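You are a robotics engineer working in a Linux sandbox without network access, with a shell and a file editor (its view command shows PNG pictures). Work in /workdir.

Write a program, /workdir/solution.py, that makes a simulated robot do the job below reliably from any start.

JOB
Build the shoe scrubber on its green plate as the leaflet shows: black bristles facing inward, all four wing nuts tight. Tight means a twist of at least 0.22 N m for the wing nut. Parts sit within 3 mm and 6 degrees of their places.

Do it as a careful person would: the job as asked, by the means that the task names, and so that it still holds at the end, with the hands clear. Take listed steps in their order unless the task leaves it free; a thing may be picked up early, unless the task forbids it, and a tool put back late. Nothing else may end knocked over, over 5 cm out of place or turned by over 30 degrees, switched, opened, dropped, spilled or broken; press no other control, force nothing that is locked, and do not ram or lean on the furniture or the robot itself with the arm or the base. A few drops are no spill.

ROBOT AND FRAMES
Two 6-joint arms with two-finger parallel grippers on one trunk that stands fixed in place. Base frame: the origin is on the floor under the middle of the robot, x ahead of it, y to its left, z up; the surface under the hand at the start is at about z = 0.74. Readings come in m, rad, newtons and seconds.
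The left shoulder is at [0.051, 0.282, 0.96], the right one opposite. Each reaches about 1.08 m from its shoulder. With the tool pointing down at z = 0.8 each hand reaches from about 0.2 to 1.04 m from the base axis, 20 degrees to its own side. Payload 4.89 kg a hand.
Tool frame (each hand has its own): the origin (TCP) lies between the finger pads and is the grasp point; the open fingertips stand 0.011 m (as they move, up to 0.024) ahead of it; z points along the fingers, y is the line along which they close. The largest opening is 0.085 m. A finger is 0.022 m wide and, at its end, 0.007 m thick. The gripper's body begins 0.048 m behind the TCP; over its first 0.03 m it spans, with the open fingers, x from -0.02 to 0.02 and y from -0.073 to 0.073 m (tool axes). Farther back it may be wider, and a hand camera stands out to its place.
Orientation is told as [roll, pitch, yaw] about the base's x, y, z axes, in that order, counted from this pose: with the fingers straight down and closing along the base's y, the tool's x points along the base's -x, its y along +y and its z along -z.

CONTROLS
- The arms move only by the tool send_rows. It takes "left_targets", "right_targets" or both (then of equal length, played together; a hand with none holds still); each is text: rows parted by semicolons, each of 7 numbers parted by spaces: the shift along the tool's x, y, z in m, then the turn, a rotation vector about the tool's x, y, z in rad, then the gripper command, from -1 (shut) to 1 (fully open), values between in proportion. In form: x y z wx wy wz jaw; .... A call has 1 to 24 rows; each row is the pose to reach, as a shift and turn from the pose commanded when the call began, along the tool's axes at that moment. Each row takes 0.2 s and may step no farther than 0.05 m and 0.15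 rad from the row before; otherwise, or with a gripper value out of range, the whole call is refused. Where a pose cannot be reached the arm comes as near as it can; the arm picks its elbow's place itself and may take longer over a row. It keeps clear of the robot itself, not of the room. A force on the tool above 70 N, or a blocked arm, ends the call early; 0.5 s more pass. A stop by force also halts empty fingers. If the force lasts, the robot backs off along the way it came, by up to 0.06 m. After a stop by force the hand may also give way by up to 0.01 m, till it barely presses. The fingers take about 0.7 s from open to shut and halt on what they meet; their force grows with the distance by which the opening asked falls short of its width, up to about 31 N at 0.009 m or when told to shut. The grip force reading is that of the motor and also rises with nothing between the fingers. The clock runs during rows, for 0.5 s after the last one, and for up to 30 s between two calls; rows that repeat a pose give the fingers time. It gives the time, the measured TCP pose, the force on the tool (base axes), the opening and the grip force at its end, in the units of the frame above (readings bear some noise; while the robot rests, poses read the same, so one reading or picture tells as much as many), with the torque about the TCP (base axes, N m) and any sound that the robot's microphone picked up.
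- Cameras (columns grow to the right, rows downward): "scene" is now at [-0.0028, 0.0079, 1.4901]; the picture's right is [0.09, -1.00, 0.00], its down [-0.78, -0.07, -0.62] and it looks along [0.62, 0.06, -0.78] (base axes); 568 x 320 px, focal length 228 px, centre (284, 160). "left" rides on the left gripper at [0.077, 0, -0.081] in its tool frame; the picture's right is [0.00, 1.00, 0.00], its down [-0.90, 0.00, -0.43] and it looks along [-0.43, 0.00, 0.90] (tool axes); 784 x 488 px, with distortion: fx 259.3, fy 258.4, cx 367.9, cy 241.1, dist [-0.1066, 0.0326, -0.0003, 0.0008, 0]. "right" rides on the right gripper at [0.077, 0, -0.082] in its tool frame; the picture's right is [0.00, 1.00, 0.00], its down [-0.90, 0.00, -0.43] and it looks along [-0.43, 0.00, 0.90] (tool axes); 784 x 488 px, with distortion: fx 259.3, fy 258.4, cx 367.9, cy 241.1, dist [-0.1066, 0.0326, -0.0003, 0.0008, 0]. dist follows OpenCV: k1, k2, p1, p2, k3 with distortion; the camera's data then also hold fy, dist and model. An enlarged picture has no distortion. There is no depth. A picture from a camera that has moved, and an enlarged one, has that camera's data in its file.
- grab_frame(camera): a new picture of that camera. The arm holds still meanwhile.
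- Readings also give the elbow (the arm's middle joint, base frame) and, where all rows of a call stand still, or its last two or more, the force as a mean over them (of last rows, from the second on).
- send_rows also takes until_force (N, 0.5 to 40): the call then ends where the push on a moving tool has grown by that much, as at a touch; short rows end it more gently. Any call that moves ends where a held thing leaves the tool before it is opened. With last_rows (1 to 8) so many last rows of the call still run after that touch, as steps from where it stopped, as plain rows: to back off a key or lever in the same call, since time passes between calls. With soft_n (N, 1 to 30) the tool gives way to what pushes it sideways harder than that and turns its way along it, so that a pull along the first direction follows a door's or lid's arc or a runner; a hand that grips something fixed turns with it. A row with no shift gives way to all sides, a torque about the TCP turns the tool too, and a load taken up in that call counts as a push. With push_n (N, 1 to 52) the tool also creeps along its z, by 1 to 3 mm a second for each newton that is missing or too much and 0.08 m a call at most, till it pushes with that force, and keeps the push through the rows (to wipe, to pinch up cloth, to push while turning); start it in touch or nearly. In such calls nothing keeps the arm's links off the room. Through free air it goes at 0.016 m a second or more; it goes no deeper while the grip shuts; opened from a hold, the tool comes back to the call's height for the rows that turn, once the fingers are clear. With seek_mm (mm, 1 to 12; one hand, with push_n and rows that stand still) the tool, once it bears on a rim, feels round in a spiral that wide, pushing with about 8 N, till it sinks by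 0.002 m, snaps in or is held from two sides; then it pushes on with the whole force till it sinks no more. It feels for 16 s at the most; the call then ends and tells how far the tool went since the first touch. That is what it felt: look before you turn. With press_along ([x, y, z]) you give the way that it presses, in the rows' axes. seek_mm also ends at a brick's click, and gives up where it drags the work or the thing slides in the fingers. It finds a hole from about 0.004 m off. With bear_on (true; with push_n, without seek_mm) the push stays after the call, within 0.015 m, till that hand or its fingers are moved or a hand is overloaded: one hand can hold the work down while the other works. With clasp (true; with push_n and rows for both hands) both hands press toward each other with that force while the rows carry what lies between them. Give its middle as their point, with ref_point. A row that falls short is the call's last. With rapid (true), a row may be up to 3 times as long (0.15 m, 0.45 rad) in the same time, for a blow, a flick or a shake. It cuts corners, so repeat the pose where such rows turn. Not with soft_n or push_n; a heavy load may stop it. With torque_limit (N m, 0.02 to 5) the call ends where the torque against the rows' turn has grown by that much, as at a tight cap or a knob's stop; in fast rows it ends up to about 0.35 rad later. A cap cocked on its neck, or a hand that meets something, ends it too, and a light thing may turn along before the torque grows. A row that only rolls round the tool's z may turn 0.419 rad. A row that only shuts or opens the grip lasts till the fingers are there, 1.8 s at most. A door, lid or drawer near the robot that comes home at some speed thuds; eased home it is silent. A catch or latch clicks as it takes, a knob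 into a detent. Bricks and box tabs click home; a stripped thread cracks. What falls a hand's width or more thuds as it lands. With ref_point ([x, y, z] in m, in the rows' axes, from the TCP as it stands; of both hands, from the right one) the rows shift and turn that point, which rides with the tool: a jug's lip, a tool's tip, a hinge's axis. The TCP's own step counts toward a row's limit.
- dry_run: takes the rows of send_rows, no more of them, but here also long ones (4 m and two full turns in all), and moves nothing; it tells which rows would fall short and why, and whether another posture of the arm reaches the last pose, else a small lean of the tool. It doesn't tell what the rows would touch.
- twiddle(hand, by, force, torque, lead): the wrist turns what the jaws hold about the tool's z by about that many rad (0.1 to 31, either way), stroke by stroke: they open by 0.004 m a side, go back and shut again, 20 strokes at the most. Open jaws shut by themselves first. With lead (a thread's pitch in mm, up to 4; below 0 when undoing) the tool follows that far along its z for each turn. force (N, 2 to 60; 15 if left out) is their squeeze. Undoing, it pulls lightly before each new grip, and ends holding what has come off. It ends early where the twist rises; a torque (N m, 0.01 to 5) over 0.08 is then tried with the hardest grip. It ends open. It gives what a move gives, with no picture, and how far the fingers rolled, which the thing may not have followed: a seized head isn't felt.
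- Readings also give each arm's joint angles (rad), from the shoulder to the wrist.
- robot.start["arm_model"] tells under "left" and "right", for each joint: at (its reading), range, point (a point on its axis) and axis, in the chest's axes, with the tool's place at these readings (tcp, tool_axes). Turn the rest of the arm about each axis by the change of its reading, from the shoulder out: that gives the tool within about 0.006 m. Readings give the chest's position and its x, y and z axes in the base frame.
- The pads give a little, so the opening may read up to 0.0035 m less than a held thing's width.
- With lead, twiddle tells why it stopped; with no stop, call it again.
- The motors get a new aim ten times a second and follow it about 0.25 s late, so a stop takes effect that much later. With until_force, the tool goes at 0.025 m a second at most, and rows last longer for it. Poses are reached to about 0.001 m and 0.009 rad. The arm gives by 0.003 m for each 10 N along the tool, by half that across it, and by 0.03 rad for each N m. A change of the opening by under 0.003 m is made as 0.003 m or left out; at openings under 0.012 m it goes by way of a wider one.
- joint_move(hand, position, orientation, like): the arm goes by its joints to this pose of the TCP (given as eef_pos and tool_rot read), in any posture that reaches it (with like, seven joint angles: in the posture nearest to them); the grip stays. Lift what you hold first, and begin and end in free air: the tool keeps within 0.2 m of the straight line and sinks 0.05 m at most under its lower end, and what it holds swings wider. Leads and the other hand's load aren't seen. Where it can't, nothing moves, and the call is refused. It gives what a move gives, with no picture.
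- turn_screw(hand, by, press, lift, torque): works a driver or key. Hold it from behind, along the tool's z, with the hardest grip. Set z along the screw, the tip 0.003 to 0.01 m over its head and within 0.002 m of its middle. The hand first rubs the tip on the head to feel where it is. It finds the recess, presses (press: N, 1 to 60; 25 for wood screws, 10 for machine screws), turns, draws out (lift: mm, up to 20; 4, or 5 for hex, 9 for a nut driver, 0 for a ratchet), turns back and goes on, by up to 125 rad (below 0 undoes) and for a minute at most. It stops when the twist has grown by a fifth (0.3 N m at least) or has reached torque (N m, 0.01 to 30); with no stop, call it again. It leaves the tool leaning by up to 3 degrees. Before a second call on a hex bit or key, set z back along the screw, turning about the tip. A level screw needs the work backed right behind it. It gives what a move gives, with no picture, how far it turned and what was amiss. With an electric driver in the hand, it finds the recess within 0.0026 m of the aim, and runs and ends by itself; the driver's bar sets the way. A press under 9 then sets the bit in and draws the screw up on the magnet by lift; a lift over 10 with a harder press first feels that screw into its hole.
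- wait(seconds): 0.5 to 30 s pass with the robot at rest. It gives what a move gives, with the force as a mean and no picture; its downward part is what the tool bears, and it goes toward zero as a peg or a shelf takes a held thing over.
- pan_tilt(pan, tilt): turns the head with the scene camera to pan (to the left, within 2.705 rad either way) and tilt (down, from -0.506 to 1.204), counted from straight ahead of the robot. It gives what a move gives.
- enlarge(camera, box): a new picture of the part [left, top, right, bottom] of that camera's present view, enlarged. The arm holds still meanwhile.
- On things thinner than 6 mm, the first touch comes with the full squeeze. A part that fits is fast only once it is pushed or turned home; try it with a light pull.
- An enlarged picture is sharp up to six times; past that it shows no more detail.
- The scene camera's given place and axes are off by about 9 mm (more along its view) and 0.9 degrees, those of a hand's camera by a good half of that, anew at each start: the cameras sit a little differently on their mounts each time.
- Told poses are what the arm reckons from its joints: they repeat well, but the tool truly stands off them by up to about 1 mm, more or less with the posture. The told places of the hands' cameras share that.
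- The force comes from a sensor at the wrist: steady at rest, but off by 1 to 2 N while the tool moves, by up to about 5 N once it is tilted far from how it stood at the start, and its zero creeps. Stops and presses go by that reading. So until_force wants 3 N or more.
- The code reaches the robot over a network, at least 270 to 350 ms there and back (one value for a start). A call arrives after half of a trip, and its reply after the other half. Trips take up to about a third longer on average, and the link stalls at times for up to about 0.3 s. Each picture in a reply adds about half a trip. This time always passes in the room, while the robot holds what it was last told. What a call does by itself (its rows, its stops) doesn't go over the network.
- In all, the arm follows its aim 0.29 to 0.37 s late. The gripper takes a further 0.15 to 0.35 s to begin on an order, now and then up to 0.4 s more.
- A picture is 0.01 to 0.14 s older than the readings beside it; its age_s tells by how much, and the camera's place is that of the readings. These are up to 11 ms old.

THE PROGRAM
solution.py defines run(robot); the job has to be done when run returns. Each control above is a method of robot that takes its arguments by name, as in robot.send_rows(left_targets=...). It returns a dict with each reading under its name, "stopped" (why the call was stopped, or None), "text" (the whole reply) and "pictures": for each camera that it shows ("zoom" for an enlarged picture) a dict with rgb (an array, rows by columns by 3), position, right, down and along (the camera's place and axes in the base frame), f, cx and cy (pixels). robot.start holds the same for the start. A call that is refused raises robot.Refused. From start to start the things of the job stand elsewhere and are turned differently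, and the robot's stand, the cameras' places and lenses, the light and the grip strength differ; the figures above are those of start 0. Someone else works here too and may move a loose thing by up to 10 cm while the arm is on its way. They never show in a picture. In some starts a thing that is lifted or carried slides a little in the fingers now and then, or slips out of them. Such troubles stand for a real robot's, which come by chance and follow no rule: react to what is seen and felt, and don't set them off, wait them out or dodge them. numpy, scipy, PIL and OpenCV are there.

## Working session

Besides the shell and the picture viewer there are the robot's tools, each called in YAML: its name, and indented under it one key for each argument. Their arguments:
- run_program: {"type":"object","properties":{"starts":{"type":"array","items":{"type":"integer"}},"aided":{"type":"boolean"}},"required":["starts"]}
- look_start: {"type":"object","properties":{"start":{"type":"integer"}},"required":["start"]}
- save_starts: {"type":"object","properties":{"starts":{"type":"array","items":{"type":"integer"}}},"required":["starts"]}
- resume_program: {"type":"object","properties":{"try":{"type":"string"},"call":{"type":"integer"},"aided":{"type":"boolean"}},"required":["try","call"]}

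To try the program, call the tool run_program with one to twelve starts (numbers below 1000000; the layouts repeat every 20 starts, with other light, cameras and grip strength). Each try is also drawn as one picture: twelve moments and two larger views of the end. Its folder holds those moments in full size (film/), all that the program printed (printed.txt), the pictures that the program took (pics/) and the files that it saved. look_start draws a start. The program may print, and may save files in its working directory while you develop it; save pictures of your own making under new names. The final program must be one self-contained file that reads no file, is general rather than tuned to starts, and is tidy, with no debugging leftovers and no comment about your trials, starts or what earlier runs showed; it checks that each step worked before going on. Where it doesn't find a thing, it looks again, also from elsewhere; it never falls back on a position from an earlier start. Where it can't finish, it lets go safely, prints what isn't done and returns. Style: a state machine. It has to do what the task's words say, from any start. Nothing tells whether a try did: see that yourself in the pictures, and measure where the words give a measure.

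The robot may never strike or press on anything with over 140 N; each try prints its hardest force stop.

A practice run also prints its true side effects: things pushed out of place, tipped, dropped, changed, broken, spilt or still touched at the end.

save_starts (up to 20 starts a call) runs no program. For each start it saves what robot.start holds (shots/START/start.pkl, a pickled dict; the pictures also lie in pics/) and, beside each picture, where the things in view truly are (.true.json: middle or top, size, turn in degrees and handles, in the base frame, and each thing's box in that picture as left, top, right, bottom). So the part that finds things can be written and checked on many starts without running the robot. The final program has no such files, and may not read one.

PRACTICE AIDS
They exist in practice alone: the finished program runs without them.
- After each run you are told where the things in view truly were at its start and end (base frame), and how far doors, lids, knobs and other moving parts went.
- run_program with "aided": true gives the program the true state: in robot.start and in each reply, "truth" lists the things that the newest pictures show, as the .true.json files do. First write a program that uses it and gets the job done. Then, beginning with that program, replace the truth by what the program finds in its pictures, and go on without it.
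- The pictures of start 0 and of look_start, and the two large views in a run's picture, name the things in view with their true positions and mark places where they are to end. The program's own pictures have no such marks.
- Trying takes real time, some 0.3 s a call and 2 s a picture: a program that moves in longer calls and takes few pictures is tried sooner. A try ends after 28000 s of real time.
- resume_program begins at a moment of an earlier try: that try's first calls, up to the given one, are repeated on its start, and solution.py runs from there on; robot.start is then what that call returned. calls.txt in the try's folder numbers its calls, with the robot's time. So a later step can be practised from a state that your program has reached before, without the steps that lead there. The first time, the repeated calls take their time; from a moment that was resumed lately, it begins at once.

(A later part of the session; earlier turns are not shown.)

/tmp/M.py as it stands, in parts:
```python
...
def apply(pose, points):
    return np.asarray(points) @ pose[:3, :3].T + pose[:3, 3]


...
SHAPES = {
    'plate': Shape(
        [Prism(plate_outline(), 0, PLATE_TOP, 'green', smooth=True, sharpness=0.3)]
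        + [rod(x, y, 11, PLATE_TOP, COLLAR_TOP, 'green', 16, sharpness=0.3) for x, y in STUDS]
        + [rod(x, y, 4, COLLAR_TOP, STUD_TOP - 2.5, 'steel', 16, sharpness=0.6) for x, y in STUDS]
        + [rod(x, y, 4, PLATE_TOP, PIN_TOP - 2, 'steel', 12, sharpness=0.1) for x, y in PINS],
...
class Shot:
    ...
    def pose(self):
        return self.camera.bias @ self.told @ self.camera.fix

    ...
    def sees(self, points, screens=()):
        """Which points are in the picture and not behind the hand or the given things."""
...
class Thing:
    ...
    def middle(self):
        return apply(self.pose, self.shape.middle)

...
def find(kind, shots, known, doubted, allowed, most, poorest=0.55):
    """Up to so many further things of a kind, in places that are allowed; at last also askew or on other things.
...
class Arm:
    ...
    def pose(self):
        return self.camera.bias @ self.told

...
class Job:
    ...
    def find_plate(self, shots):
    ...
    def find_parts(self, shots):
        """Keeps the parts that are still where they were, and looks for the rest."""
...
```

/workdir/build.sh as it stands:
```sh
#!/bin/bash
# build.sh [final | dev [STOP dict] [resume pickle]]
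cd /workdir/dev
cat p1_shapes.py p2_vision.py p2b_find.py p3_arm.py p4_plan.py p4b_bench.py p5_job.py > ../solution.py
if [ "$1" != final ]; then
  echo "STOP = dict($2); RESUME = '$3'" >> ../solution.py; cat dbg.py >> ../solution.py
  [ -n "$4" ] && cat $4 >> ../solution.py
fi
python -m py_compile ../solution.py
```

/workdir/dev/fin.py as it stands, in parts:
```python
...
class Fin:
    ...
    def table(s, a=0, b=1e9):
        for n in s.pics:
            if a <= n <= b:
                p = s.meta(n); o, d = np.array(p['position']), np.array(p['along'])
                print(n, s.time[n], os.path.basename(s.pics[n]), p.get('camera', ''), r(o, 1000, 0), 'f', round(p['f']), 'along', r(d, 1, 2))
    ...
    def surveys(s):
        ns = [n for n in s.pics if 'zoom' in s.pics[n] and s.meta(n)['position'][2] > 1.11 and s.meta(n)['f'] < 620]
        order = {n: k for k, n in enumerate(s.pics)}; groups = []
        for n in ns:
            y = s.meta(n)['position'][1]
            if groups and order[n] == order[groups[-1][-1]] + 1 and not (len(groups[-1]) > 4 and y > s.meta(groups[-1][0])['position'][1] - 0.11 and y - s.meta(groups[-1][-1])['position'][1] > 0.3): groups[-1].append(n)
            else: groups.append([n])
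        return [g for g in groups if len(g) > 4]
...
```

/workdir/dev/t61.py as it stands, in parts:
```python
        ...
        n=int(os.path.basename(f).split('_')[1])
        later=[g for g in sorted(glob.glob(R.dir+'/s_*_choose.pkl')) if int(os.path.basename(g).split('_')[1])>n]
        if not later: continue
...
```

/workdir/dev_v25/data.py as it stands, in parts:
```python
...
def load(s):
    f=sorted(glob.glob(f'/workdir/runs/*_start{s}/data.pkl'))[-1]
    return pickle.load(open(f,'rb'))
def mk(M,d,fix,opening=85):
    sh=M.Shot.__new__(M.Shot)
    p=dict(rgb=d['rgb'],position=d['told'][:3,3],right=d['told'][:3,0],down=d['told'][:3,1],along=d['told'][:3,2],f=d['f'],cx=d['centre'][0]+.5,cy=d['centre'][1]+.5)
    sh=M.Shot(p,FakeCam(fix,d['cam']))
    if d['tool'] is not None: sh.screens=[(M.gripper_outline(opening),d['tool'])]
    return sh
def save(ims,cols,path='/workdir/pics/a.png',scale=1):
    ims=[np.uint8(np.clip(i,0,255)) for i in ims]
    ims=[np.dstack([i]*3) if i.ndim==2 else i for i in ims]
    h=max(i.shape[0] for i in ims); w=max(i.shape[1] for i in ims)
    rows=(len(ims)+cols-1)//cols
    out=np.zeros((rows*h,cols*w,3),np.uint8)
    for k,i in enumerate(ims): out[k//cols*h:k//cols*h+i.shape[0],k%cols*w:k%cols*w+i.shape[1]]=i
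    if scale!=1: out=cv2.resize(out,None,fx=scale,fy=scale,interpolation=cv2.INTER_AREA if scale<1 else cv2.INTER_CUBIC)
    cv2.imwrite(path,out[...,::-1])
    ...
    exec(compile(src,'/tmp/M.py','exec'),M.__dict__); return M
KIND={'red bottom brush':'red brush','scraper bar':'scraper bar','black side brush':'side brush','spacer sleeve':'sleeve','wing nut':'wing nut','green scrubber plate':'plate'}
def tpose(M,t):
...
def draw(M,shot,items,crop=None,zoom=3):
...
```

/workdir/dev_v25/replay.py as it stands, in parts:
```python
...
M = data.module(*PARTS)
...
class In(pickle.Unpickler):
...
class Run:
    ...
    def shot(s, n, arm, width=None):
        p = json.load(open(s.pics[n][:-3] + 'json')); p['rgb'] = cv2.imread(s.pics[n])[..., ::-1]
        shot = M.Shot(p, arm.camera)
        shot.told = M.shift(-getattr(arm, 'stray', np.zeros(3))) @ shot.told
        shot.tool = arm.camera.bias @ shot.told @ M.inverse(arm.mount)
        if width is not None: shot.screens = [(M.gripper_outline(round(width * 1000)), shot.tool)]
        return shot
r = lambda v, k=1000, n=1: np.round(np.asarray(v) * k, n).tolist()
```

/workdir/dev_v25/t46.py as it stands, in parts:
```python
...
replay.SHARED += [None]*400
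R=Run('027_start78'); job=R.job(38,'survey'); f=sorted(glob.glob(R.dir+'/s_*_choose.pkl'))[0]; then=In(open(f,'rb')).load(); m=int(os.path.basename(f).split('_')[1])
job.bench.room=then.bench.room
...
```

```bash
cd /workdir/dev; grep -n "def module" -A8 data.py; cat > t62.py <<'E'
import replay
from replay import *
replay.SHARED += [None]*400
R=Run('027_start78'); n=38
job=In(open(R.dir+'/s_0038_survey.pkl','rb')).load()
later=[g for g in sorted(glob.glob(R.dir+'/s_*_choose.pkl'))][0]; m=int(os.path.basename(later).split('_')[1]); then=In(open(later,'rb')).load()
job.bench.room=then.bench.room
shots=[R.shot(k,then.arms[int(json.load(open(R.pics[k][:-3]+'json'))['position'][1]<job.plate.pose[1,3])],0.0852) for k in sorted(R.pics) if n<k<=m]
known=[t for t in then.bench.things if t.kind!='scraper bar']
oi=M.identify
def ident(kind,clue,*a):
    p,q=oi(kind,clue,*a)
    if q>0.4: print('  ',r(clue[0],1000,0),r(clue[2],1000,0),'q %.2f'%q,r(M.apply(p,M.SHAPES[kind].middle),1000,0))
    return p,q
M.identify=ident
F=M.find('scraper bar',shots,known,[],job.bench.room.holds,2)
print([r(t.middle,1000,0) for t in F],[r(t.middle,1000,0) for t in then.bench.things if t.kind=='scraper bar'])
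job.find_plate(shots); job.find_parts(shots)
F=[t for t in job.bench.things if t.kind=='scraper bar']
ims=[data.draw(M,sh,[(t.shape,t.pose) for t in F],zoom=1) for sh in shots if any(sh.sees(t.middle[None])[0] for t in F)]
data.save(ims[:4],2,'/workdir/pics/a.png',1)
E
python t62.py
```

```text
29:def module(*parts):
30-    import types
31-    M=types.ModuleType('M'); sys.modules['M']=M
32-    src=''.join(open(f'/workdir/dev/{p}.py').read() for p in parts)
33-    open('/tmp/M.py','w').write(src)
34-    exec(compile(src,'/tmp/M.py','exec'),M.__dict__); return M
35-KIND={'red bottom brush':'red brush','scraper bar':'scraper bar','black side brush':'side brush','spacer sleeve':'sleeve','wing nut':'wing nut','green scrubber plate':'plate'}
36-def tpose(M,t):
37-    k=KIND[t['name']]; yaw=np.radians(t['yaw']+{'red brush':90,'side brush':-90}.get(k,0))
   [620.0, -411.0, 752.0] [213.0, 0.0] q 0.71 [620.0, -421.0, 765.0]
   [621.0, 340.0, 752.0] [212.0, 0.0] q 0.92 [620.0, 330.0, 765.0]
   [767.0, 60.0, 752.0] [212.0, 0.0] q 0.48 [754.0, 56.0, 747.0]
   [637.0, 69.0, 752.0] [207.0, 0.0] q 0.44 [626.0, 50.0, 746.0]
   [763.0, -139.0, 752.0] [159.0, 0.0] q 0.48 [755.0, -147.0, 747.0]
   [772.0, 85.0, 752.0] [141.0, 0.0] q 0.45 [754.0, 40.0, 747.0]
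   [445.0, 172.0, 752.0] [116.0, 0.0] q 0.75 [433.0, 218.0, 748.0]
   [772.0, -212.0, 752.0] [69.0, 0.0] q 0.42 [755.0, -147.0, 747.0]
   [736.0, 137.0, 752.0] [69.0, 0.0] q 0.47 [754.0, 57.0, 748.0]
   [772.0, -31.0, 752.0] [65.0, 0.0] q 0.64 [755.0, -13.0, 748.0]
   [446.0, -226.0, 752.0] [63.0, 0.0] q 0.54 [430.0, -311.0, 757.0]
   [446.0, -340.0, 752.0] [63.0, 0.0] q 0.45 [430.0, -324.0, 756.0]
   [772.0, -223.0, 752.0] [44.0, 0.0] q 0.44 [755.0, -148.0, 747.0]
   [772.0, -10.0, 752.0] [40.0, 0.0] q 0.54 [755.0, -13.0, 747.0]
[[620.0, 330.0, 765.0], [433.0, 218.0, 748.0]] [[620.0, 330.0, 765.0], [620.0, -421.0, 765.0]]
   [667.0, -320.0, 763.0] [150.0, 25.0] q 0.95 [665.0, -336.0, 763.0]
   [618.0, -244.0, 763.0] [130.0, 32.0] q 0.88 [622.0, -230.0, 763.0]
   [617.0, 134.0, 768.0] [138.0, 28.0] q 0.85 [622.0, 133.0, 769.0]
   [619.0, 197.0, 768.0] [138.0, 39.0] q 0.87 [622.0, 197.0, 769.0]
   [619.0, 260.0, 768.0] [137.0, 31.0] q 0.90 [622.0, 260.0, 769.0]
   [467.0, -405.0, 759.0] [38.0, 22.0] q 0.88 [467.0, -405.0, 756.0]
   [440.0, -292.0, 751.0] [37.0, 20.0] q 0.86 [440.0, -294.0, 747.0]
   [420.0, -459.0, 751.0] [37.0, 18.0] q 0.85 [421.0, -460.0, 747.0]
   [475.0, -346.0, 769.0] [34.0, 15.0] q 0.75 [480.0, -351.0, 759.0]
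   [415.0, 134.0, 755.0] [71.0, 35.0] q 0.95 [402.0, 132.0, 754.0]
   [480.0, 325.0, 763.0] [39.0, 18.0] q 0.92 [480.0, 323.0, 763.0]
   [474.0, 155.0, 763.0] [36.0, 17.0] q 0.94 [474.0, 157.0, 763.0]
   [407.0, 184.0, 755.0] [27.0, 19.0] q 0.94 [406.0, 183.0, 754.0]
   [620.0, -411.0, 752.0] [213.0, 0.0] q 0.71 [620.0, -421.0, 765.0]
   [621.0, 340.0, 752.0] [212.0, 0.0] q 0.92 [620.0, 330.0, 765.0]
   [767.0, 60.0, 752.0] [212.0, 0.0] q 0.48 [754.0, 56.0, 747.0]
   [637.0, 69.0, 752.0] [207.0, 0.0] q 0.44 [626.0, 50.0, 746.0]
   [763.0, -139.0, 752.0] [159.0, 0.0] q 0.48 [755.0, -147.0, 747.0]
   [772.0, 85.0, 752.0] [141.0, 0.0] q 0.45 [754.0, 40.0, 747.0]
   [445.0, 172.0, 752.0] [116.0, 0.0] q 0.74 [433.0, 218.0, 748.0]
   [772.0, -212.0, 752.0] [69.0, 0.0] q 0.42 [755.0, -147.0, 747.0]
   [736.0, 137.0, 752.0] [69.0, 0.0] q 0.47 [754.0, 57.0, 748.0]
   [772.0, -31.0, 752.0] [65.0, 0.0] q 0.64 [755.0, -13.0, 748.0]
   [446.0, -226.0, 752.0] [63.0, 0.0] q 0.54 [430.0, -311.0, 757.0]
   [446.0, -340.0, 752.0] [63.0, 0.0] q 0.45 [430.0, -324.0, 756.0]
   [772.0, -223.0, 752.0] [44.0, 0.0] q 0.44 [755.0, -148.0, 747.0]
   [772.0, -10.0, 752.0] [40.0, 0.0] q 0.54 [755.0, -13.0, 747.0]
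```

View /workdir/pics/a.png

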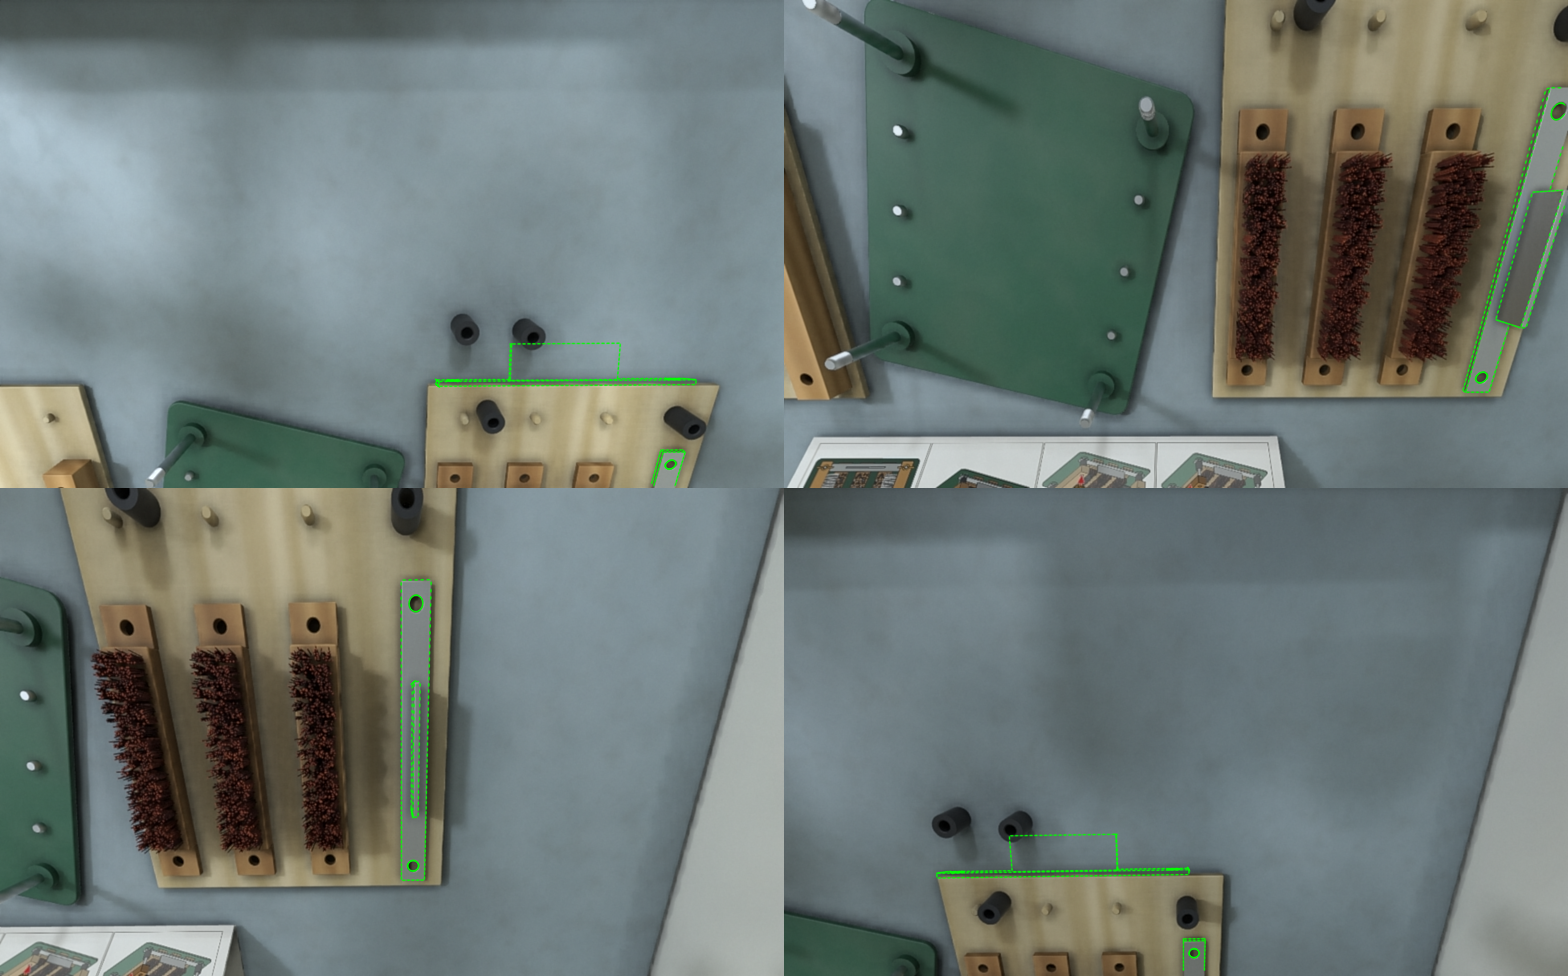

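```bash
cd /workdir; ./build.sh final; awk 'length>120{print FILENAME": "FNR": "length}' solution.py; python -m pyflakes solution.py 2>&1 | head; mkdir -p dev_v26; cp dev/p*.py dev_v26/; cp solution.py dev_v26/solution_final.py; diff solution.py dev_v25/solution_final.py | grep -c '^[<>]'
```

```text
python3.13: No module named pyflakes
74
```

run_program:
  starts: [128,136,129,100,101,102,103,104,105]

```text
start 128: the program ran to its end; ended at 2135 s after 841 calls; force stops 0; side effects: none; picture: runs/037_start128/film.png
truly, at the start (base frame, m): green scrubber plate middle [0.658, 0.005, 0.789], turned -84.0 degrees; red bottom brush middle [0.722, 0.182, 0.769], turned -90.0 degrees; red bottom brush middle [0.722, 0.246, 0.769], turned -90.0 degrees; red bottom brush middle [0.743, 0.337, 0.769], turned -89.0 degrees; scraper bar middle [0.72, 0.38, 0.766], turned 0.0 degrees; black side brush middle [0.722, -0.18, 0.764], turned -90.0 degrees; scraper bar middle [0.711, -0.389, 0.766], turned 33.0 degrees; black side brush middle [0.722, -0.27, 0.764], turned -90.0 degrees; spacer sleeve middle [0.534, 0.241, 0.749], turned 86.0 degrees; spacer sleeve middle [0.53, 0.31, 0.749], turned -87.0 degrees; spacer sleeve middle [0.44, 0.356, 0.755], turned -113.0 degrees; spacer sleeve middle [0.389, 0.203, 0.755], turned 20.0 degrees; wing nut middle [0.529, -0.206, 0.748], turned 2.0 degrees; wing nut middle [0.5, -0.254, 0.748], turned -121.0 degrees; wing nut middle [0.517, -0.428, 0.748], turned -17.0 degrees; wing nut middle [0.581, -0.391, 0.757], turned 172.0 degrees
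truly, at the end (base frame, m): green scrubber plate middle [0.658, 0.005, 0.789], turned -84.0 degrees; red bottom brush middle [0.663, -0.045, 0.77], turned -83.0 degrees; red bottom brush middle [0.653, 0.055, 0.77], turned -84.0 degrees; red bottom brush middle [0.658, 0.005, 0.77], turned -84.0 degrees; scraper bar middle [0.576, -0.004, 0.775], turned -84.0 degrees; black side brush middle [0.667, -0.074, 0.807], turned 96.0 degrees; scraper bar middle [0.741, 0.014, 0.775], turned 96.0 degrees; black side brush middle [0.649, 0.085, 0.807], turned -84.0 degrees; spacer sleeve middle [0.751, -0.078, 0.777], turned 58.0 degrees; spacer sleeve middle [0.586, -0.096, 0.777], turned -76.0 degrees; spacer sleeve middle [0.565, 0.089, 0.777], turned -151.0 degrees; spacer sleeve middle [0.731, 0.106, 0.777], turned 25.0 degrees; wing nut middle [0.751, -0.079, 0.833], turned 0.0 degrees; wing nut middle [0.566, 0.088, 0.833], turned -48.0 degrees; wing nut middle [0.731, 0.106, 0.833], turned -30.0 degrees; wing nut middle [0.586, -0.097, 0.833], turned -5.0 degrees
red brush built in
red brush built in
red brush built in
scraper bar built in
scraper bar built in
sleeve built in
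sleeve built in
sleeve built in
sleeve built in
side brush built in
side brush built in
wing nut built in
wing nut built in
wing nut built in
wing nut built in
The shoe scrubber is built.

start 136: the program ran to its end; ended at 2278 s after 925 calls; force stops 0; side effects: none; picture: runs/037_start136/film.png
truly, at the start (base frame, m): green scrubber plate middle [0.602, 0.053, 0.789], turned -93.0 degrees; red bottom brush middle [0.628, 0.237, 0.769], turned -89.0 degrees; red bottom brush middle [0.626, 0.301, 0.769], turned -89.0 degrees; red bottom brush middle [0.624, 0.365, 0.769], turned -89.0 degrees; scraper bar middle [0.676, 0.446, 0.766], turned 8.0 degrees; black side brush middle [0.622, -0.13, 0.764], turned -90.0 degrees; scraper bar middle [0.62, -0.32, 0.766], turned 0.0 degrees; black side brush middle [0.697, -0.23, 0.764], turned -101.0 degrees; spacer sleeve middle [0.465, 0.4, 0.764], turned 152.0 degrees; spacer sleeve middle [0.281, 0.261, 0.755], turned 12.0 degrees; spacer sleeve middle [0.435, 0.336, 0.749], turned 100.0 degrees; spacer sleeve middle [0.41, 0.251, 0.755], turned 151.0 degrees; wing nut middle [0.386, -0.236, 0.748], turned -13.0 degrees; wing nut middle [0.388, -0.32, 0.748], turned 69.0 degrees; wing nut middle [0.431, -0.344, 0.748], turned -88.0 degrees; wing nut middle [0.47, -0.152, 0.757], turned -85.0 degrees
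truly, at the end (base frame, m): green scrubber plate middle [0.602, 0.053, 0.789], turned -93.0 degrees; red bottom brush middle [0.6, 0.003, 0.77], turned -93.0 degrees; red bottom brush middle [0.602, 0.054, 0.77], turned -93.0 degrees; red bottom brush middle [0.605, 0.103, 0.77], turned -93.0 degrees; scraper bar middle [0.519, 0.057, 0.775], turned -93.0 degrees; black side brush middle [0.598, -0.026, 0.807], turned 87.0 degrees; scraper bar middle [0.685, 0.05, 0.775], turned 87.0 degrees; black side brush middle [0.605, 0.133, 0.807], turned -93.0 degrees; spacer sleeve middle [0.689, 0.142, 0.777], turned 119.0 degrees; spacer sleeve middle [0.515, -0.036, 0.777], turned -12.0 degrees; spacer sleeve middle [0.68, -0.043, 0.777], turned 64.0 degrees; spacer sleeve middle [0.524, 0.15, 0.777], turned 141.0 degrees; wing nut middle [0.523, 0.15, 0.833], turned -47.0 degrees; wing nut middle [0.514, -0.036, 0.833], turned -135.0 degrees; wing nut middle [0.689, 0.142, 0.833], turned -39.0 degrees
red brush built in
red brush built in
red brush built in
scraper bar built in
scraper bar built in
sleeve built in
sleeve built in
sleeve built in
sleeve built in
side brush built in
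side brush built in
wing nut built in
wing nut built in
wing nut built in
pick: the wing nut does not come up
wing nut built in
The shoe scrubber is built.

start 129: the program ran to its end; ended at 1971 s after 792 calls; force stops 0; side effects: none; picture: runs/037_start129/film.png
truly, at the start (base frame, m): green scrubber plate middle [0.731, 0.067, 0.789], turned -1.0 degrees; red bottom brush middle [0.772, 0.232, 0.769], turned -90.0 degrees; red bottom brush middle [0.772, 0.296, 0.769], turned -90.0 degrees; red bottom brush middle [0.772, 0.36, 0.769], turned -90.0 degrees; scraper bar middle [0.77, 0.43, 0.766], turned 0.0 degrees; black side brush middle [0.772, -0.13, 0.764], turned -90.0 degrees; scraper bar middle [0.869, -0.339, 0.766], turned 34.0 degrees; black side brush middle [0.772, -0.22, 0.764], turned -90.0 degrees; spacer sleeve middle [0.631, 0.274, 0.764], turned 102.0 degrees; spacer sleeve middle [0.5, 0.43, 0.755], turned -83.0 degrees; spacer sleeve middle [0.467, 0.255, 0.755], turned -175.0 degrees; spacer sleeve middle [0.556, 0.322, 0.755], turned -67.0 degrees; wing nut middle [0.618, -0.358, 0.748], turned 9.0 degrees; wing nut middle [0.556, -0.293, 0.748], turned 168.0 degrees; wing nut middle [0.546, -0.117, 0.748], turned 166.0 degrees; wing nut middle [0.614, -0.274, 0.757], turned 54.0 degrees
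truly, at the end (base frame, m): green scrubber plate middle [0.731, 0.067, 0.789], turned -1.0 degrees; red bottom brush middle [0.781, 0.066, 0.77], turned 179.0 degrees; red bottom brush middle [0.731, 0.067, 0.77], turned 179.0 degrees; red bottom brush middle [0.681, 0.068, 0.77], turned 179.0 degrees; scraper bar middle [0.733, 0.151, 0.775], turned -1.0 degrees; black side brush middle [0.81, 0.066, 0.807], turned 179.0 degrees; scraper bar middle [0.729, -0.016, 0.775], turned -1.0 degrees; black side brush middle [0.652, 0.069, 0.807], turned -1.0 degrees; spacer sleeve middle [0.639, 0.152, 0.777], turned 94.0 degrees; spacer sleeve middle [0.826, 0.149, 0.777], turned -116.0 degrees; spacer sleeve middle [0.822, -0.018, 0.777], turned 169.0 degrees; spacer sleeve middle [0.636, -0.014, 0.777], turned -99.0 degrees; wing nut middle [0.825, 0.149, 0.833], turned -131.0 degrees; wing nut middle [0.639, 0.152, 0.833], turned -39.0 degrees; wing nut middle [0.636, -0.014, 0.833], turned 5.0 degrees; wing nut middle [0.822, -0.017, 0.833], turned 173.0 degrees
red brush built in
red brush built in
red brush built in
scraper bar built in
scraper bar built in
sleeve built in
sleeve built in
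sleeve built in
sleeve built in
side brush built in
side brush built in
wing nut built in
wing nut built in
wing nut built in
inspect: the wing nut is not where it was
wing nut built in
The shoe scrubber is built.

start 100: the program ran to its end; ended at 2836 s after 1205 calls; force stops 0; side effects: none; picture: runs/037_start100/film.png
truly, at the start (base frame, m): green scrubber plate middle [0.612, 0.112, 0.789], turned -92.0 degrees; red bottom brush middle [0.672, 0.282, 0.769], turned -90.0 degrees; red bottom brush middle [0.672, 0.346, 0.769], turned -90.0 degrees; red bottom brush middle [0.672, 0.41, 0.769], turned -90.0 degrees; scraper bar middle [0.708, 0.513, 0.765], turned 21.0 degrees; black side brush middle [0.672, -0.08, 0.764], turned -90.0 degrees; scraper bar middle [0.67, -0.27, 0.766], turned 0.0 degrees; black side brush middle [0.671, -0.188, 0.764], turned 75.0 degrees; spacer sleeve middle [0.359, 0.348, 0.755], turned -157.0 degrees; spacer sleeve middle [0.473, 0.358, 0.755], turned 9.0 degrees; spacer sleeve middle [0.466, 0.313, 0.755], turned -103.0 degrees; spacer sleeve middle [0.535, 0.394, 0.764], turned -105.0 degrees; wing nut middle [0.495, -0.203, 0.748], turned 13.0 degrees; wing nut middle [0.474, -0.14, 0.748], turned 91.0 degrees; wing nut middle [0.527, -0.327, 0.748], turned 149.0 degrees; wing nut middle [0.449, -0.258, 0.748], turned 109.0 degrees
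truly, at the end (base frame, m): green scrubber plate middle [0.612, 0.112, 0.789], turned -92.0 degrees; red bottom brush middle [0.612, 0.112, 0.77], turned -92.0 degrees; red bottom brush middle [0.613, 0.162, 0.77], turned -92.0 degrees; red bottom brush middle [0.61, 0.062, 0.77], turned -92.0 degrees; scraper bar middle [0.694, 0.109, 0.775], turned -92.0 degrees; black side brush middle [0.614, 0.191, 0.807], turned -92.0 degrees; scraper bar middle [0.529, 0.115, 0.775], turned 88.0 degrees; black side brush middle [0.609, 0.032, 0.807], turned 88.0 degrees; spacer sleeve middle [0.533, 0.207, 0.777], turned -174.0 degrees; spacer sleeve middle [0.692, 0.015, 0.777], turned -68.0 degrees; spacer sleeve middle [0.526, 0.021, 0.777], turned -136.0 degrees; spacer sleeve middle [0.698, 0.201, 0.777], turned 177.0 degrees; wing nut middle [0.526, 0.022, 0.833], turned 1.0 degrees; wing nut middle [0.691, 0.016, 0.833], turned -53.0 degrees; wing nut middle [0.698, 0.202, 0.833], turned 142.0 degrees; wing nut middle [0.532, 0.207, 0.833], turned 44.0 degrees
pick: the red brush has moved
red brush built in
red brush built in
red brush built in
scraper bar built in
scraper bar built in
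sleeve built in
sleeve built in
sleeve built in
sleeve built in
side brush built in
side brush built in
wing nut built in
insert: stopped in row 13 (right hand): the held thing left the tool; the commanded pose is now the measured one
set_down: stopped in row 4 (right hand): the held thing left the tool; the commanded pose is now the measured one
set_down: stopped in row 15 (right hand): the held thing left the tool; the commanded pose is now the measured one
set_down: stopped in row 8 (right hand): the held thing left the tool; the commanded pose is now the measured one
set_down: stopped in row 19 (left hand): the held thing left the tool; the commanded pose is now the measured one
tighten: the jaws have lost the wing nut
wing nut built in
wing nut built in
make_room: there is no room to get at the wing nut
make_room: there is no room to get at the wing nut
make_room: there is no room to get at the wing nut
wing nut built in
The shoe scrubber is built.

start 101: the program ran to its end; ended at 2059 s after 859 calls; force stops 0; side effects: none; picture: runs/037_start101/film.png
truly, at the start (base frame, m): green scrubber plate middle [0.61, 0.006, 0.789], turned -91.0 degrees; red bottom brush middle [0.683, 0.193, 0.769], turned -85.0 degrees; red bottom brush middle [0.678, 0.257, 0.769], turned -85.0 degrees; red bottom brush middle [0.673, 0.321, 0.769], turned -85.0 degrees; scraper bar middle [0.665, 0.39, 0.766], turned 5.0 degrees; black side brush middle [0.672, -0.179, 0.764], turned -90.0 degrees; scraper bar middle [0.76, -0.431, 0.746], turned -179.0 degrees; black side brush middle [0.715, -0.28, 0.764], turned 107.0 degrees; spacer sleeve middle [0.523, 0.283, 0.764], turned 166.0 degrees; spacer sleeve middle [0.409, 0.184, 0.755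], turned 164.0 degrees; spacer sleeve middle [0.409, 0.263, 0.755], turned -107.0 degrees; spacer sleeve middle [0.469, 0.313, 0.755], turned -5.0 degrees; wing nut middle [0.49, -0.205, 0.748], turned -32.0 degrees; wing nut middle [0.449, -0.29, 0.748], turned -168.0 degrees; wing nut middle [0.518, -0.424, 0.748], turned -146.0 degrees; wing nut middle [0.471, -0.364, 0.748], turned 108.0 degrees
truly, at the end (base frame, m): green scrubber plate middle [0.609, 0.006, 0.789], turned -91.0 degrees; red bottom brush middle [0.608, -0.044, 0.77], turned -91.0 degrees; red bottom brush middle [0.61, 0.006, 0.77], turned -91.0 degrees; red bottom brush middle [0.611, 0.057, 0.77], turned -91.0 degrees; scraper bar middle [0.692, 0.005, 0.775], turned -91.0 degrees; black side brush middle [0.611, 0.086, 0.807], turned -91.0 degrees; scraper bar middle [0.527, 0.009, 0.775], turned -91.0 degrees; black side brush middle [0.608, -0.073, 0.807], turned 89.0 degrees; spacer sleeve middle [0.695, 0.097, 0.777], turned 138.0 degrees; spacer sleeve middle [0.529, 0.101, 0.777], turned 163.0 degrees; spacer sleeve middle [0.691, -0.089, 0.777], turned -142.0 degrees; spacer sleeve middle [0.525, -0.085, 0.777], turned -36.0 degrees; wing nut middle [0.529, 0.101, 0.833], turned -42.0 degrees; wing nut middle [0.524, -0.085, 0.833], turned -130.0 degrees; wing nut middle [0.695, 0.097, 0.833], turned -44.0 degrees; wing nut middle [0.69, -0.089, 0.833], turned 50.0 degrees
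red brush built in
red brush built in
red brush built in
scraper bar built in
scraper bar built in
sleeve built in
sleeve built in
sleeve built in
sleeve built in
side brush built in
side brush built in
wing nut built in
wing nut built in
pick: the wing nut has moved
wing nut built in
wing nut built in
The shoe scrubber is built.

start 102: the program ran to its end; ended at 1839 s after 756 calls; force stops 0; side effects: none; picture: runs/037_start102/film.png
truly, at the start (base frame, m): green scrubber plate middle [0.691, 0.067, 0.789], turned 3.0 degrees; red bottom brush middle [0.772, 0.232, 0.769], turned -90.0 degrees; red bottom brush middle [0.772, 0.296, 0.769], turned -90.0 degrees; red bottom brush middle [0.772, 0.36, 0.769], turned -90.0 degrees; scraper bar middle [0.831, 0.442, 0.766], turned 179.0 degrees; black side brush middle [0.772, -0.13, 0.764], turned -90.0 degrees; scraper bar middle [0.797, -0.338, 0.766], turned -158.0 degrees; black side brush middle [0.85, -0.222, 0.764], turned -106.0 degrees; spacer sleeve middle [0.483, 0.243, 0.755], turned 23.0 degrees; spacer sleeve middle [0.558, 0.273, 0.755], turned 150.0 degrees; spacer sleeve middle [0.571, 0.409, 0.749], turned 96.0 degrees; spacer sleeve middle [0.605, 0.335, 0.764], turned -160.0 degrees; wing nut middle [0.554, -0.128, 0.748], turned -166.0 degrees; wing nut middle [0.554, -0.316, 0.748], turned -145.0 degrees; wing nut middle [0.619, -0.24, 0.757], turned -125.0 degrees; wing nut middle [0.63, -0.313, 0.76], turned 0.0 degrees
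truly, at the end (base frame, m): green scrubber plate middle [0.691, 0.067, 0.789], turned 3.0 degrees; red bottom brush middle [0.741, 0.07, 0.77], turned -177.0 degrees; red bottom brush middle [0.691, 0.067, 0.77], turned -177.0 degrees; red bottom brush middle [0.641, 0.064, 0.77], turned -177.0 degrees; scraper bar middle [0.687, 0.15, 0.775], turned -177.0 degrees; black side brush middle [0.771, 0.072, 0.807], turned -177.0 degrees; scraper bar middle [0.696, -0.015, 0.775], turned -177.0 degrees; black side brush middle [0.612, 0.063, 0.807], turned 3.0 degrees; spacer sleeve middle [0.603, -0.021, 0.777], turned -4.0 degrees; spacer sleeve middle [0.78, 0.155, 0.777], turned 140.0 degrees; spacer sleeve middle [0.789, -0.011, 0.777], turned 145.0 degrees; spacer sleeve middle [0.594, 0.144, 0.777], turned -171.0 degrees; wing nut middle [0.603, -0.021, 0.833], turned 174.0 degrees; wing nut middle [0.594, 0.145, 0.833], turned -37.0 degrees; wing nut middle [0.779, 0.155, 0.833], turned -99.0 degrees; wing nut middle [0.788, -0.011, 0.833], turned -94.0 degrees
red brush built in
red brush built in
red brush built in
scraper bar built in
scraper bar built in
sleeve built in
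sleeve built in
sleeve built in
sleeve built in
side brush built in
side brush built in
wing nut built in
wing nut built in
wing nut built in
wing nut built in
The shoe scrubber is built.

start 103: the program ran to its end; ended at 2115 s after 799 calls; force stops 0; side effects: none; picture: runs/037_start103/film.png
truly, at the start (base frame, m): green scrubber plate middle [0.636, 0.057, 0.789], turned -84.0 degrees; red bottom brush middle [0.672, 0.232, 0.769], turned -90.0 degrees; red bottom brush middle [0.672, 0.296, 0.769], turned -90.0 degrees; red bottom brush middle [0.672, 0.36, 0.769], turned -90.0 degrees; scraper bar middle [0.717, 0.404, 0.766], turned -1.0 degrees; black side brush middle [0.672, -0.129, 0.764], turned -90.0 degrees; scraper bar middle [0.766, -0.384, 0.746], turned 179.0 degrees; black side brush middle [0.672, -0.219, 0.764], turned -90.0 degrees; spacer sleeve middle [0.369, 0.276, 0.755], turned 131.0 degrees; spacer sleeve middle [0.57, 0.417, 0.764], turned 20.0 degrees; spacer sleeve middle [0.46, 0.308, 0.755], turned 137.0 degrees; spacer sleeve middle [0.534, 0.406, 0.764], turned -170.0 degrees; wing nut middle [0.44, -0.162, 0.748], turned 57.0 degrees; wing nut middle [0.458, -0.343, 0.748], turned 6.0 degrees; wing nut middle [0.493, -0.255, 0.748], turned 179.0 degrees; wing nut middle [0.457, -0.219, 0.748], turned -3.0 degrees
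truly, at the end (base frame, m): green scrubber plate middle [0.636, 0.057, 0.789], turned -84.0 degrees; red bottom brush middle [0.636, 0.057, 0.77], turned -84.0 degrees; red bottom brush middle [0.748, 0.301, 0.769], turned -90.0 degrees; red bottom brush middle [0.691, 0.337, 0.769], turned -92.0 degrees; scraper bar middle [0.717, 0.404, 0.766], turned -1.0 degrees; black side brush middle [0.672, -0.129, 0.764], turned -90.0 degrees; scraper bar middle [0.766, -0.384, 0.746], turned 179.0 degrees; black side brush middle [0.672, -0.219, 0.764], turned -90.0 degrees; spacer sleeve middle [0.369, 0.276, 0.755], turned 131.0 degrees; spacer sleeve middle [0.57, 0.417, 0.764], turned 20.0 degrees; spacer sleeve middle [0.46, 0.308, 0.755], turned 137.0 degrees; spacer sleeve middle [0.534, 0.406, 0.764], turned -170.0 degrees; wing nut middle [0.44, -0.162, 0.748], turned 57.0 degrees; wing nut middle [0.458, -0.343, 0.748], turned 6.0 degrees; wing nut middle [0.493, -0.255, 0.748], turned 179.0 degrees; wing nut middle [0.457, -0.219, 0.748], turned -3.0 degrees
red brush built in
pick: the red brush has moved
make_room: there is no room to get at the red brush
Not done: red brush, red brush, scraper bar, scraper bar, sleeve, sleeve, sleeve, sleeve, side brush, side brush, wing nut, wing nut, wing nut, wing nut

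start 104: the program ran to its end; ended at 2485 s after 1016 calls; force stops 0; side effects: none; picture: runs/037_start104/film.png
truly, at the start (base frame, m): green scrubber plate middle [0.696, 0.111, 0.789], turned -6.0 degrees; red bottom brush middle [0.822, 0.282, 0.769], turned -90.0 degrees; red bottom brush middle [0.822, 0.346, 0.769], turned -90.0 degrees; red bottom brush middle [0.822, 0.41, 0.769], turned -90.0 degrees; scraper bar middle [0.817, 0.465, 0.766], turned -177.0 degrees; black side brush middle [0.822, -0.08, 0.764], turned -90.0 degrees; scraper bar middle [0.821, -0.303, 0.765], turned -53.0 degrees; black side brush middle [0.915, -0.15, 0.764], turned -91.0 degrees; spacer sleeve middle [0.613, 0.285, 0.755], turned 89.0 degrees; spacer sleeve middle [0.657, 0.348, 0.764], turned 78.0 degrees; spacer sleeve middle [0.609, 0.337, 0.755], turned 79.0 degrees; spacer sleeve middle [0.556, 0.31, 0.755], turned -138.0 degrees; wing nut middle [0.628, -0.065, 0.748], turned -113.0 degrees; wing nut middle [0.624, -0.32, 0.748], turned 148.0 degrees; wing nut middle [0.585, -0.191, 0.748], turned 80.0 degrees; wing nut middle [0.618, -0.137, 0.748], turned -25.0 degrees
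truly, at the end (base frame, m): green scrubber plate middle [0.696, 0.111, 0.789], turned -6.0 degrees; red bottom brush middle [0.696, 0.111, 0.77], turned 174.0 degrees; red bottom brush middle [0.746, 0.106, 0.77], turned 174.0 degrees; red bottom brush middle [0.647, 0.117, 0.77], turned 174.0 degrees; scraper bar middle [0.705, 0.194, 0.775], turned 174.0 degrees; black side brush middle [0.617, 0.121, 0.807], turned -6.0 degrees; scraper bar middle [0.688, 0.029, 0.775], turned -6.0 degrees; black side brush middle [0.775, 0.103, 0.807], turned 174.0 degrees; spacer sleeve middle [0.798, 0.184, 0.777], turned 105.0 degrees; spacer sleeve middle [0.594, 0.039, 0.777], turned 46.0 degrees; spacer sleeve middle [0.613, 0.204, 0.777], turned 71.0 degrees; spacer sleeve middle [0.779, 0.019, 0.777], turned -159.0 degrees; wing nut middle [0.797, 0.184, 0.833], turned -76.0 degrees; wing nut middle [0.613, 0.204, 0.833], turned 149.0 degrees; wing nut middle [0.595, 0.039, 0.833], turned 136.0 degrees; wing nut middle [0.78, 0.019, 0.833], turned -180.0 degrees
red brush built in
red brush built in
red brush built in
scraper bar built in
scraper bar built in
sleeve built in
sleeve built in
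sleeve built in
sleeve built in
side brush built in
side brush built in
insert: stopped in row 4 (right hand): the held thing left the tool; the commanded pose is now the measured one
wing nut built in
wing nut built in
wing nut built in
insert: stopped in row 6 (left hand): the held thing left the tool; the commanded pose is now the measured one
choose: no wing nut is in sight
set_down: stopped in row 17 (right hand): the held thing left the tool; the commanded pose is now the measured one
wing nut built in
The shoe scrubber is built.

start 105: the program ran to its end; ended at 2064 s after 877 calls; force stops 0; side effects: none; picture: runs/037_start105/film.png
truly, at the start (base frame, m): green scrubber plate middle [0.735, -0.046, 0.789], turned -91.0 degrees; red bottom brush middle [0.778, 0.133, 0.769], turned -86.0 degrees; red bottom brush middle [0.774, 0.197, 0.769], turned -86.0 degrees; red bottom brush middle [0.769, 0.26, 0.769], turned -86.0 degrees; scraper bar middle [0.847, 0.357, 0.766], turned -160.0 degrees; black side brush middle [0.772, -0.245, 0.764], turned -102.0 degrees; scraper bar middle [0.77, -0.42, 0.766], turned 0.0 degrees; black side brush middle [0.872, -0.366, 0.764], turned 91.0 degrees; spacer sleeve middle [0.582, 0.196, 0.749], turned 93.0 degrees; spacer sleeve middle [0.664, 0.295, 0.764], turned -175.0 degrees; spacer sleeve middle [0.583, 0.176, 0.749], turned 98.0 degrees; spacer sleeve middle [0.636, 0.128, 0.764], turned -86.0 degrees; wing nut middle [0.57, -0.284, 0.748], turned -92.0 degrees; wing nut middle [0.553, -0.457, 0.748], turned 46.0 degrees; wing nut middle [0.534, -0.228, 0.748], turned -81.0 degrees; wing nut middle [0.612, -0.46, 0.748], turned -177.0 degrees
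truly, at the end (base frame, m): green scrubber plate middle [0.735, -0.046, 0.789], turned -91.0 degrees; red bottom brush middle [0.735, -0.096, 0.77], turned -91.0 degrees; red bottom brush middle [0.736, 0.004, 0.77], turned -91.0 degrees; red bottom brush middle [0.735, -0.046, 0.77], turned -91.0 degrees; scraper bar middle [0.819, -0.049, 0.775], turned 89.0 degrees; black side brush middle [0.737, 0.034, 0.807], turned -91.0 degrees; scraper bar middle [0.653, -0.045, 0.775], turned 89.0 degrees; black side brush middle [0.734, -0.126, 0.807], turned 89.0 degrees; spacer sleeve middle [0.651, -0.138, 0.777], turned -158.0 degrees; spacer sleeve middle [0.82, 0.045, 0.777], turned -163.0 degrees; spacer sleeve middle [0.817, -0.141, 0.777], turned 141.0 degrees; spacer sleeve middle [0.654, 0.048, 0.777], turned -101.0 degrees; wing nut middle [0.651, -0.138, 0.833], turned 78.0 degrees; wing nut middle [0.817, -0.141, 0.833], turned 48.0 degrees; wing nut middle [0.654, 0.048, 0.833], turned -45.0 degrees; wing nut middle [0.82, 0.045, 0.833], turned -102.0 degrees
red brush built in
red brush built in
red brush built in
scraper bar built in
scraper bar built in
sleeve built in
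pick: the sleeve has moved
sleeve built in
sleeve built in
sleeve built in
side brush built in
side brush built in
wing nut built in
wing nut built in
wing nut built in
wing nut built in
The shoe scrubber is built.
```

```bash
cd /workdir; cd dev; python -c "
from fin import *
F=Fin('037_start103'); F.table(40,200); print([g[0] for g in F.surveys()])"
```

```text
41 90.9 053_zoom.png  [529.0, 129.0, 1041.0] f 477 along [0.64, -0.21, -0.74]
43 93.6 056_zoom.png  [556.0, 181.0, 1060.0] f 468 along [0.56, -0.0, -0.83]
45 97.3 059_zoom.png  [556.0, -100.0, 1059.0] f 447 along [0.56, -0.0, -0.83]
48 107.0 063_zoom.png  [357.0, 177.0, 1137.0] f 470 along [0.43, -0.0, -0.9]
50 110.5 066_zoom.png  [628.0, 177.0, 1138.0] f 464 along [0.43, -0.0, -0.9]
52 113.8 068_zoom.png  [628.0, 417.0, 1138.0] f 466 along [0.43, -0.0, -0.9]
54 117.3 071_zoom.png  [358.0, 416.0, 1137.0] f 467 along [0.43, -0.0, -0.9]
57 123.8 075_zoom.png  [359.0, -63.0, 1136.0] f 471 along [0.43, -0.0, -0.9]
59 127.5 077_zoom.png  [630.0, -63.0, 1136.0] f 470 along [0.43, -0.0, -0.9]
61 130.8 080_zoom.png  [630.0, -302.0, 1136.0] f 470 along [0.43, -0.0, -0.9]
63 134.3 082_zoom.png  [360.0, -303.0, 1136.0] f 470 along [0.43, -0.0, -0.9]
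66 170.3 086_zoom.png  [598.0, 307.0, 1018.0] f 663 along [0.3, -0.31, -0.9]
68 175.2 088_zoom.png  [598.0, 158.0, 1018.0] f 661 along [0.3, 0.31, -0.9]
72 184.5 093_zoom.png  [594.0, 232.0, 913.0] f 363 along [0.43, 0.0, -0.9]
78 197.1 101_zoom.png  [556.0, 78.0, 976.0] f 256 along [0.43, 0.05, -0.9]
79 197.8 102_zoom.png  [556.0, 78.0, 976.0] f 389 along [0.43, 0.05, -0.9]
80 198.4 103_zoom.png  [556.0, 78.0, 976.0] f 1324 along [0.43, 0.05, -0.9]
88 216.3 112_zoom.png  [557.0, -24.0, 1039.0] f 687 along [0.3, 0.31, -0.9]
90 223.6 115_zoom.png  [596.0, 435.0, 1019.0] f 666 along [0.3, -0.31, -0.9]
92 228.3 117_zoom.png  [599.0, 285.0, 1019.0] f 666 along [0.3, 0.31, -0.9]
96 237.3 122_zoom.png  [594.0, 359.0, 913.0] f 364 along [0.43, -0.0, -0.9]
103 249.7 129_zoom.png  [295.0, 227.0, 1137.0] f 465 along [0.43, 0.0, -0.9]
105 253.3 132_zoom.png  [565.0, 227.0, 1138.0] f 468 along [0.43, 0.0, -0.9]
107 256.6 134_zoom.png  [565.0, 467.0, 1138.0] f 466 along [0.43, -0.0, -0.9]
109 260.0 136_zoom.png  [296.0, 466.0, 1137.0] f 465 along [0.43, -0.0, -0.9]
112 266.1 140_zoom.png  [297.0, -113.0, 1136.0] f 473 along [0.43, -0.0, -0.9]
114 269.7 142_zoom.png  [568.0, -112.0, 1137.0] f 471 along [0.43, -0.0, -0.9]
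116 273.0 144_zoom.png  [568.0, -353.0, 1137.0] f 471 along [0.43, -0.0, -0.9]
118 276.6 146_zoom.png  [298.0, -353.0, 1136.0] f 471 along [0.43, -0.0, -0.9]
121 286.1 150_zoom.png  [598.0, 371.0, 1019.0] f 666 along [0.3, -0.31, -0.9]
123 290.8 152_zoom.png  [599.0, 222.0, 1019.0] f 663 along [0.3, 0.31, -0.9]
131 314.4 162_zoom.png  [655.0, 371.0, 1019.0] f 667 along [0.3, -0.31, -0.9]
133 319.1 164_zoom.png  [656.0, 222.0, 1019.0] f 664 along [0.3, 0.31, -0.9]
141 342.4 173_zoom.png  [676.0, 371.0, 1019.0] f 667 along [0.3, -0.3, -0.9]
143 347.1 175_zoom.png  [676.0, 222.0, 1019.0] f 663 along [0.3, 0.31, -0.9]
151 369.9 184_zoom.png  [677.0, 374.0, 1019.0] f 666 along [0.3, -0.31, -0.9]
153 374.5 187_zoom.png  [677.0, 223.0, 1019.0] f 660 along [0.3, 0.31, -0.9]
161 397.1 196_zoom.png  [678.0, 375.0, 1019.0] f 666 along [0.3, -0.31, -0.9]
163 401.9 198_zoom.png  [678.0, 224.0, 1019.0] f 664 along [0.3, 0.31, -0.9]
171 424.3 207_zoom.png  [678.0, 374.0, 1018.0] f 666 along [0.3, -0.31, -0.9]
173 429.0 209_zoom.png  [678.0, 224.0, 1019.0] f 666 along [0.3, 0.31, -0.9]
181 451.4 218_zoom.png  [677.0, 374.0, 1019.0] f 663 along [0.3, -0.31, -0.9]
183 456.1 220_zoom.png  [678.0, 224.0, 1019.0] f 664 along [0.3, 0.31, -0.9]
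191 479.0 229_zoom.png  [677.0, 374.0, 1019.0] f 667 along [0.3, -0.31, -0.9]
193 483.8 231_zoom.png  [678.0, 223.0, 1018.0] f 664 along [0.3, 0.31, -0.9]
[48, 103]
```

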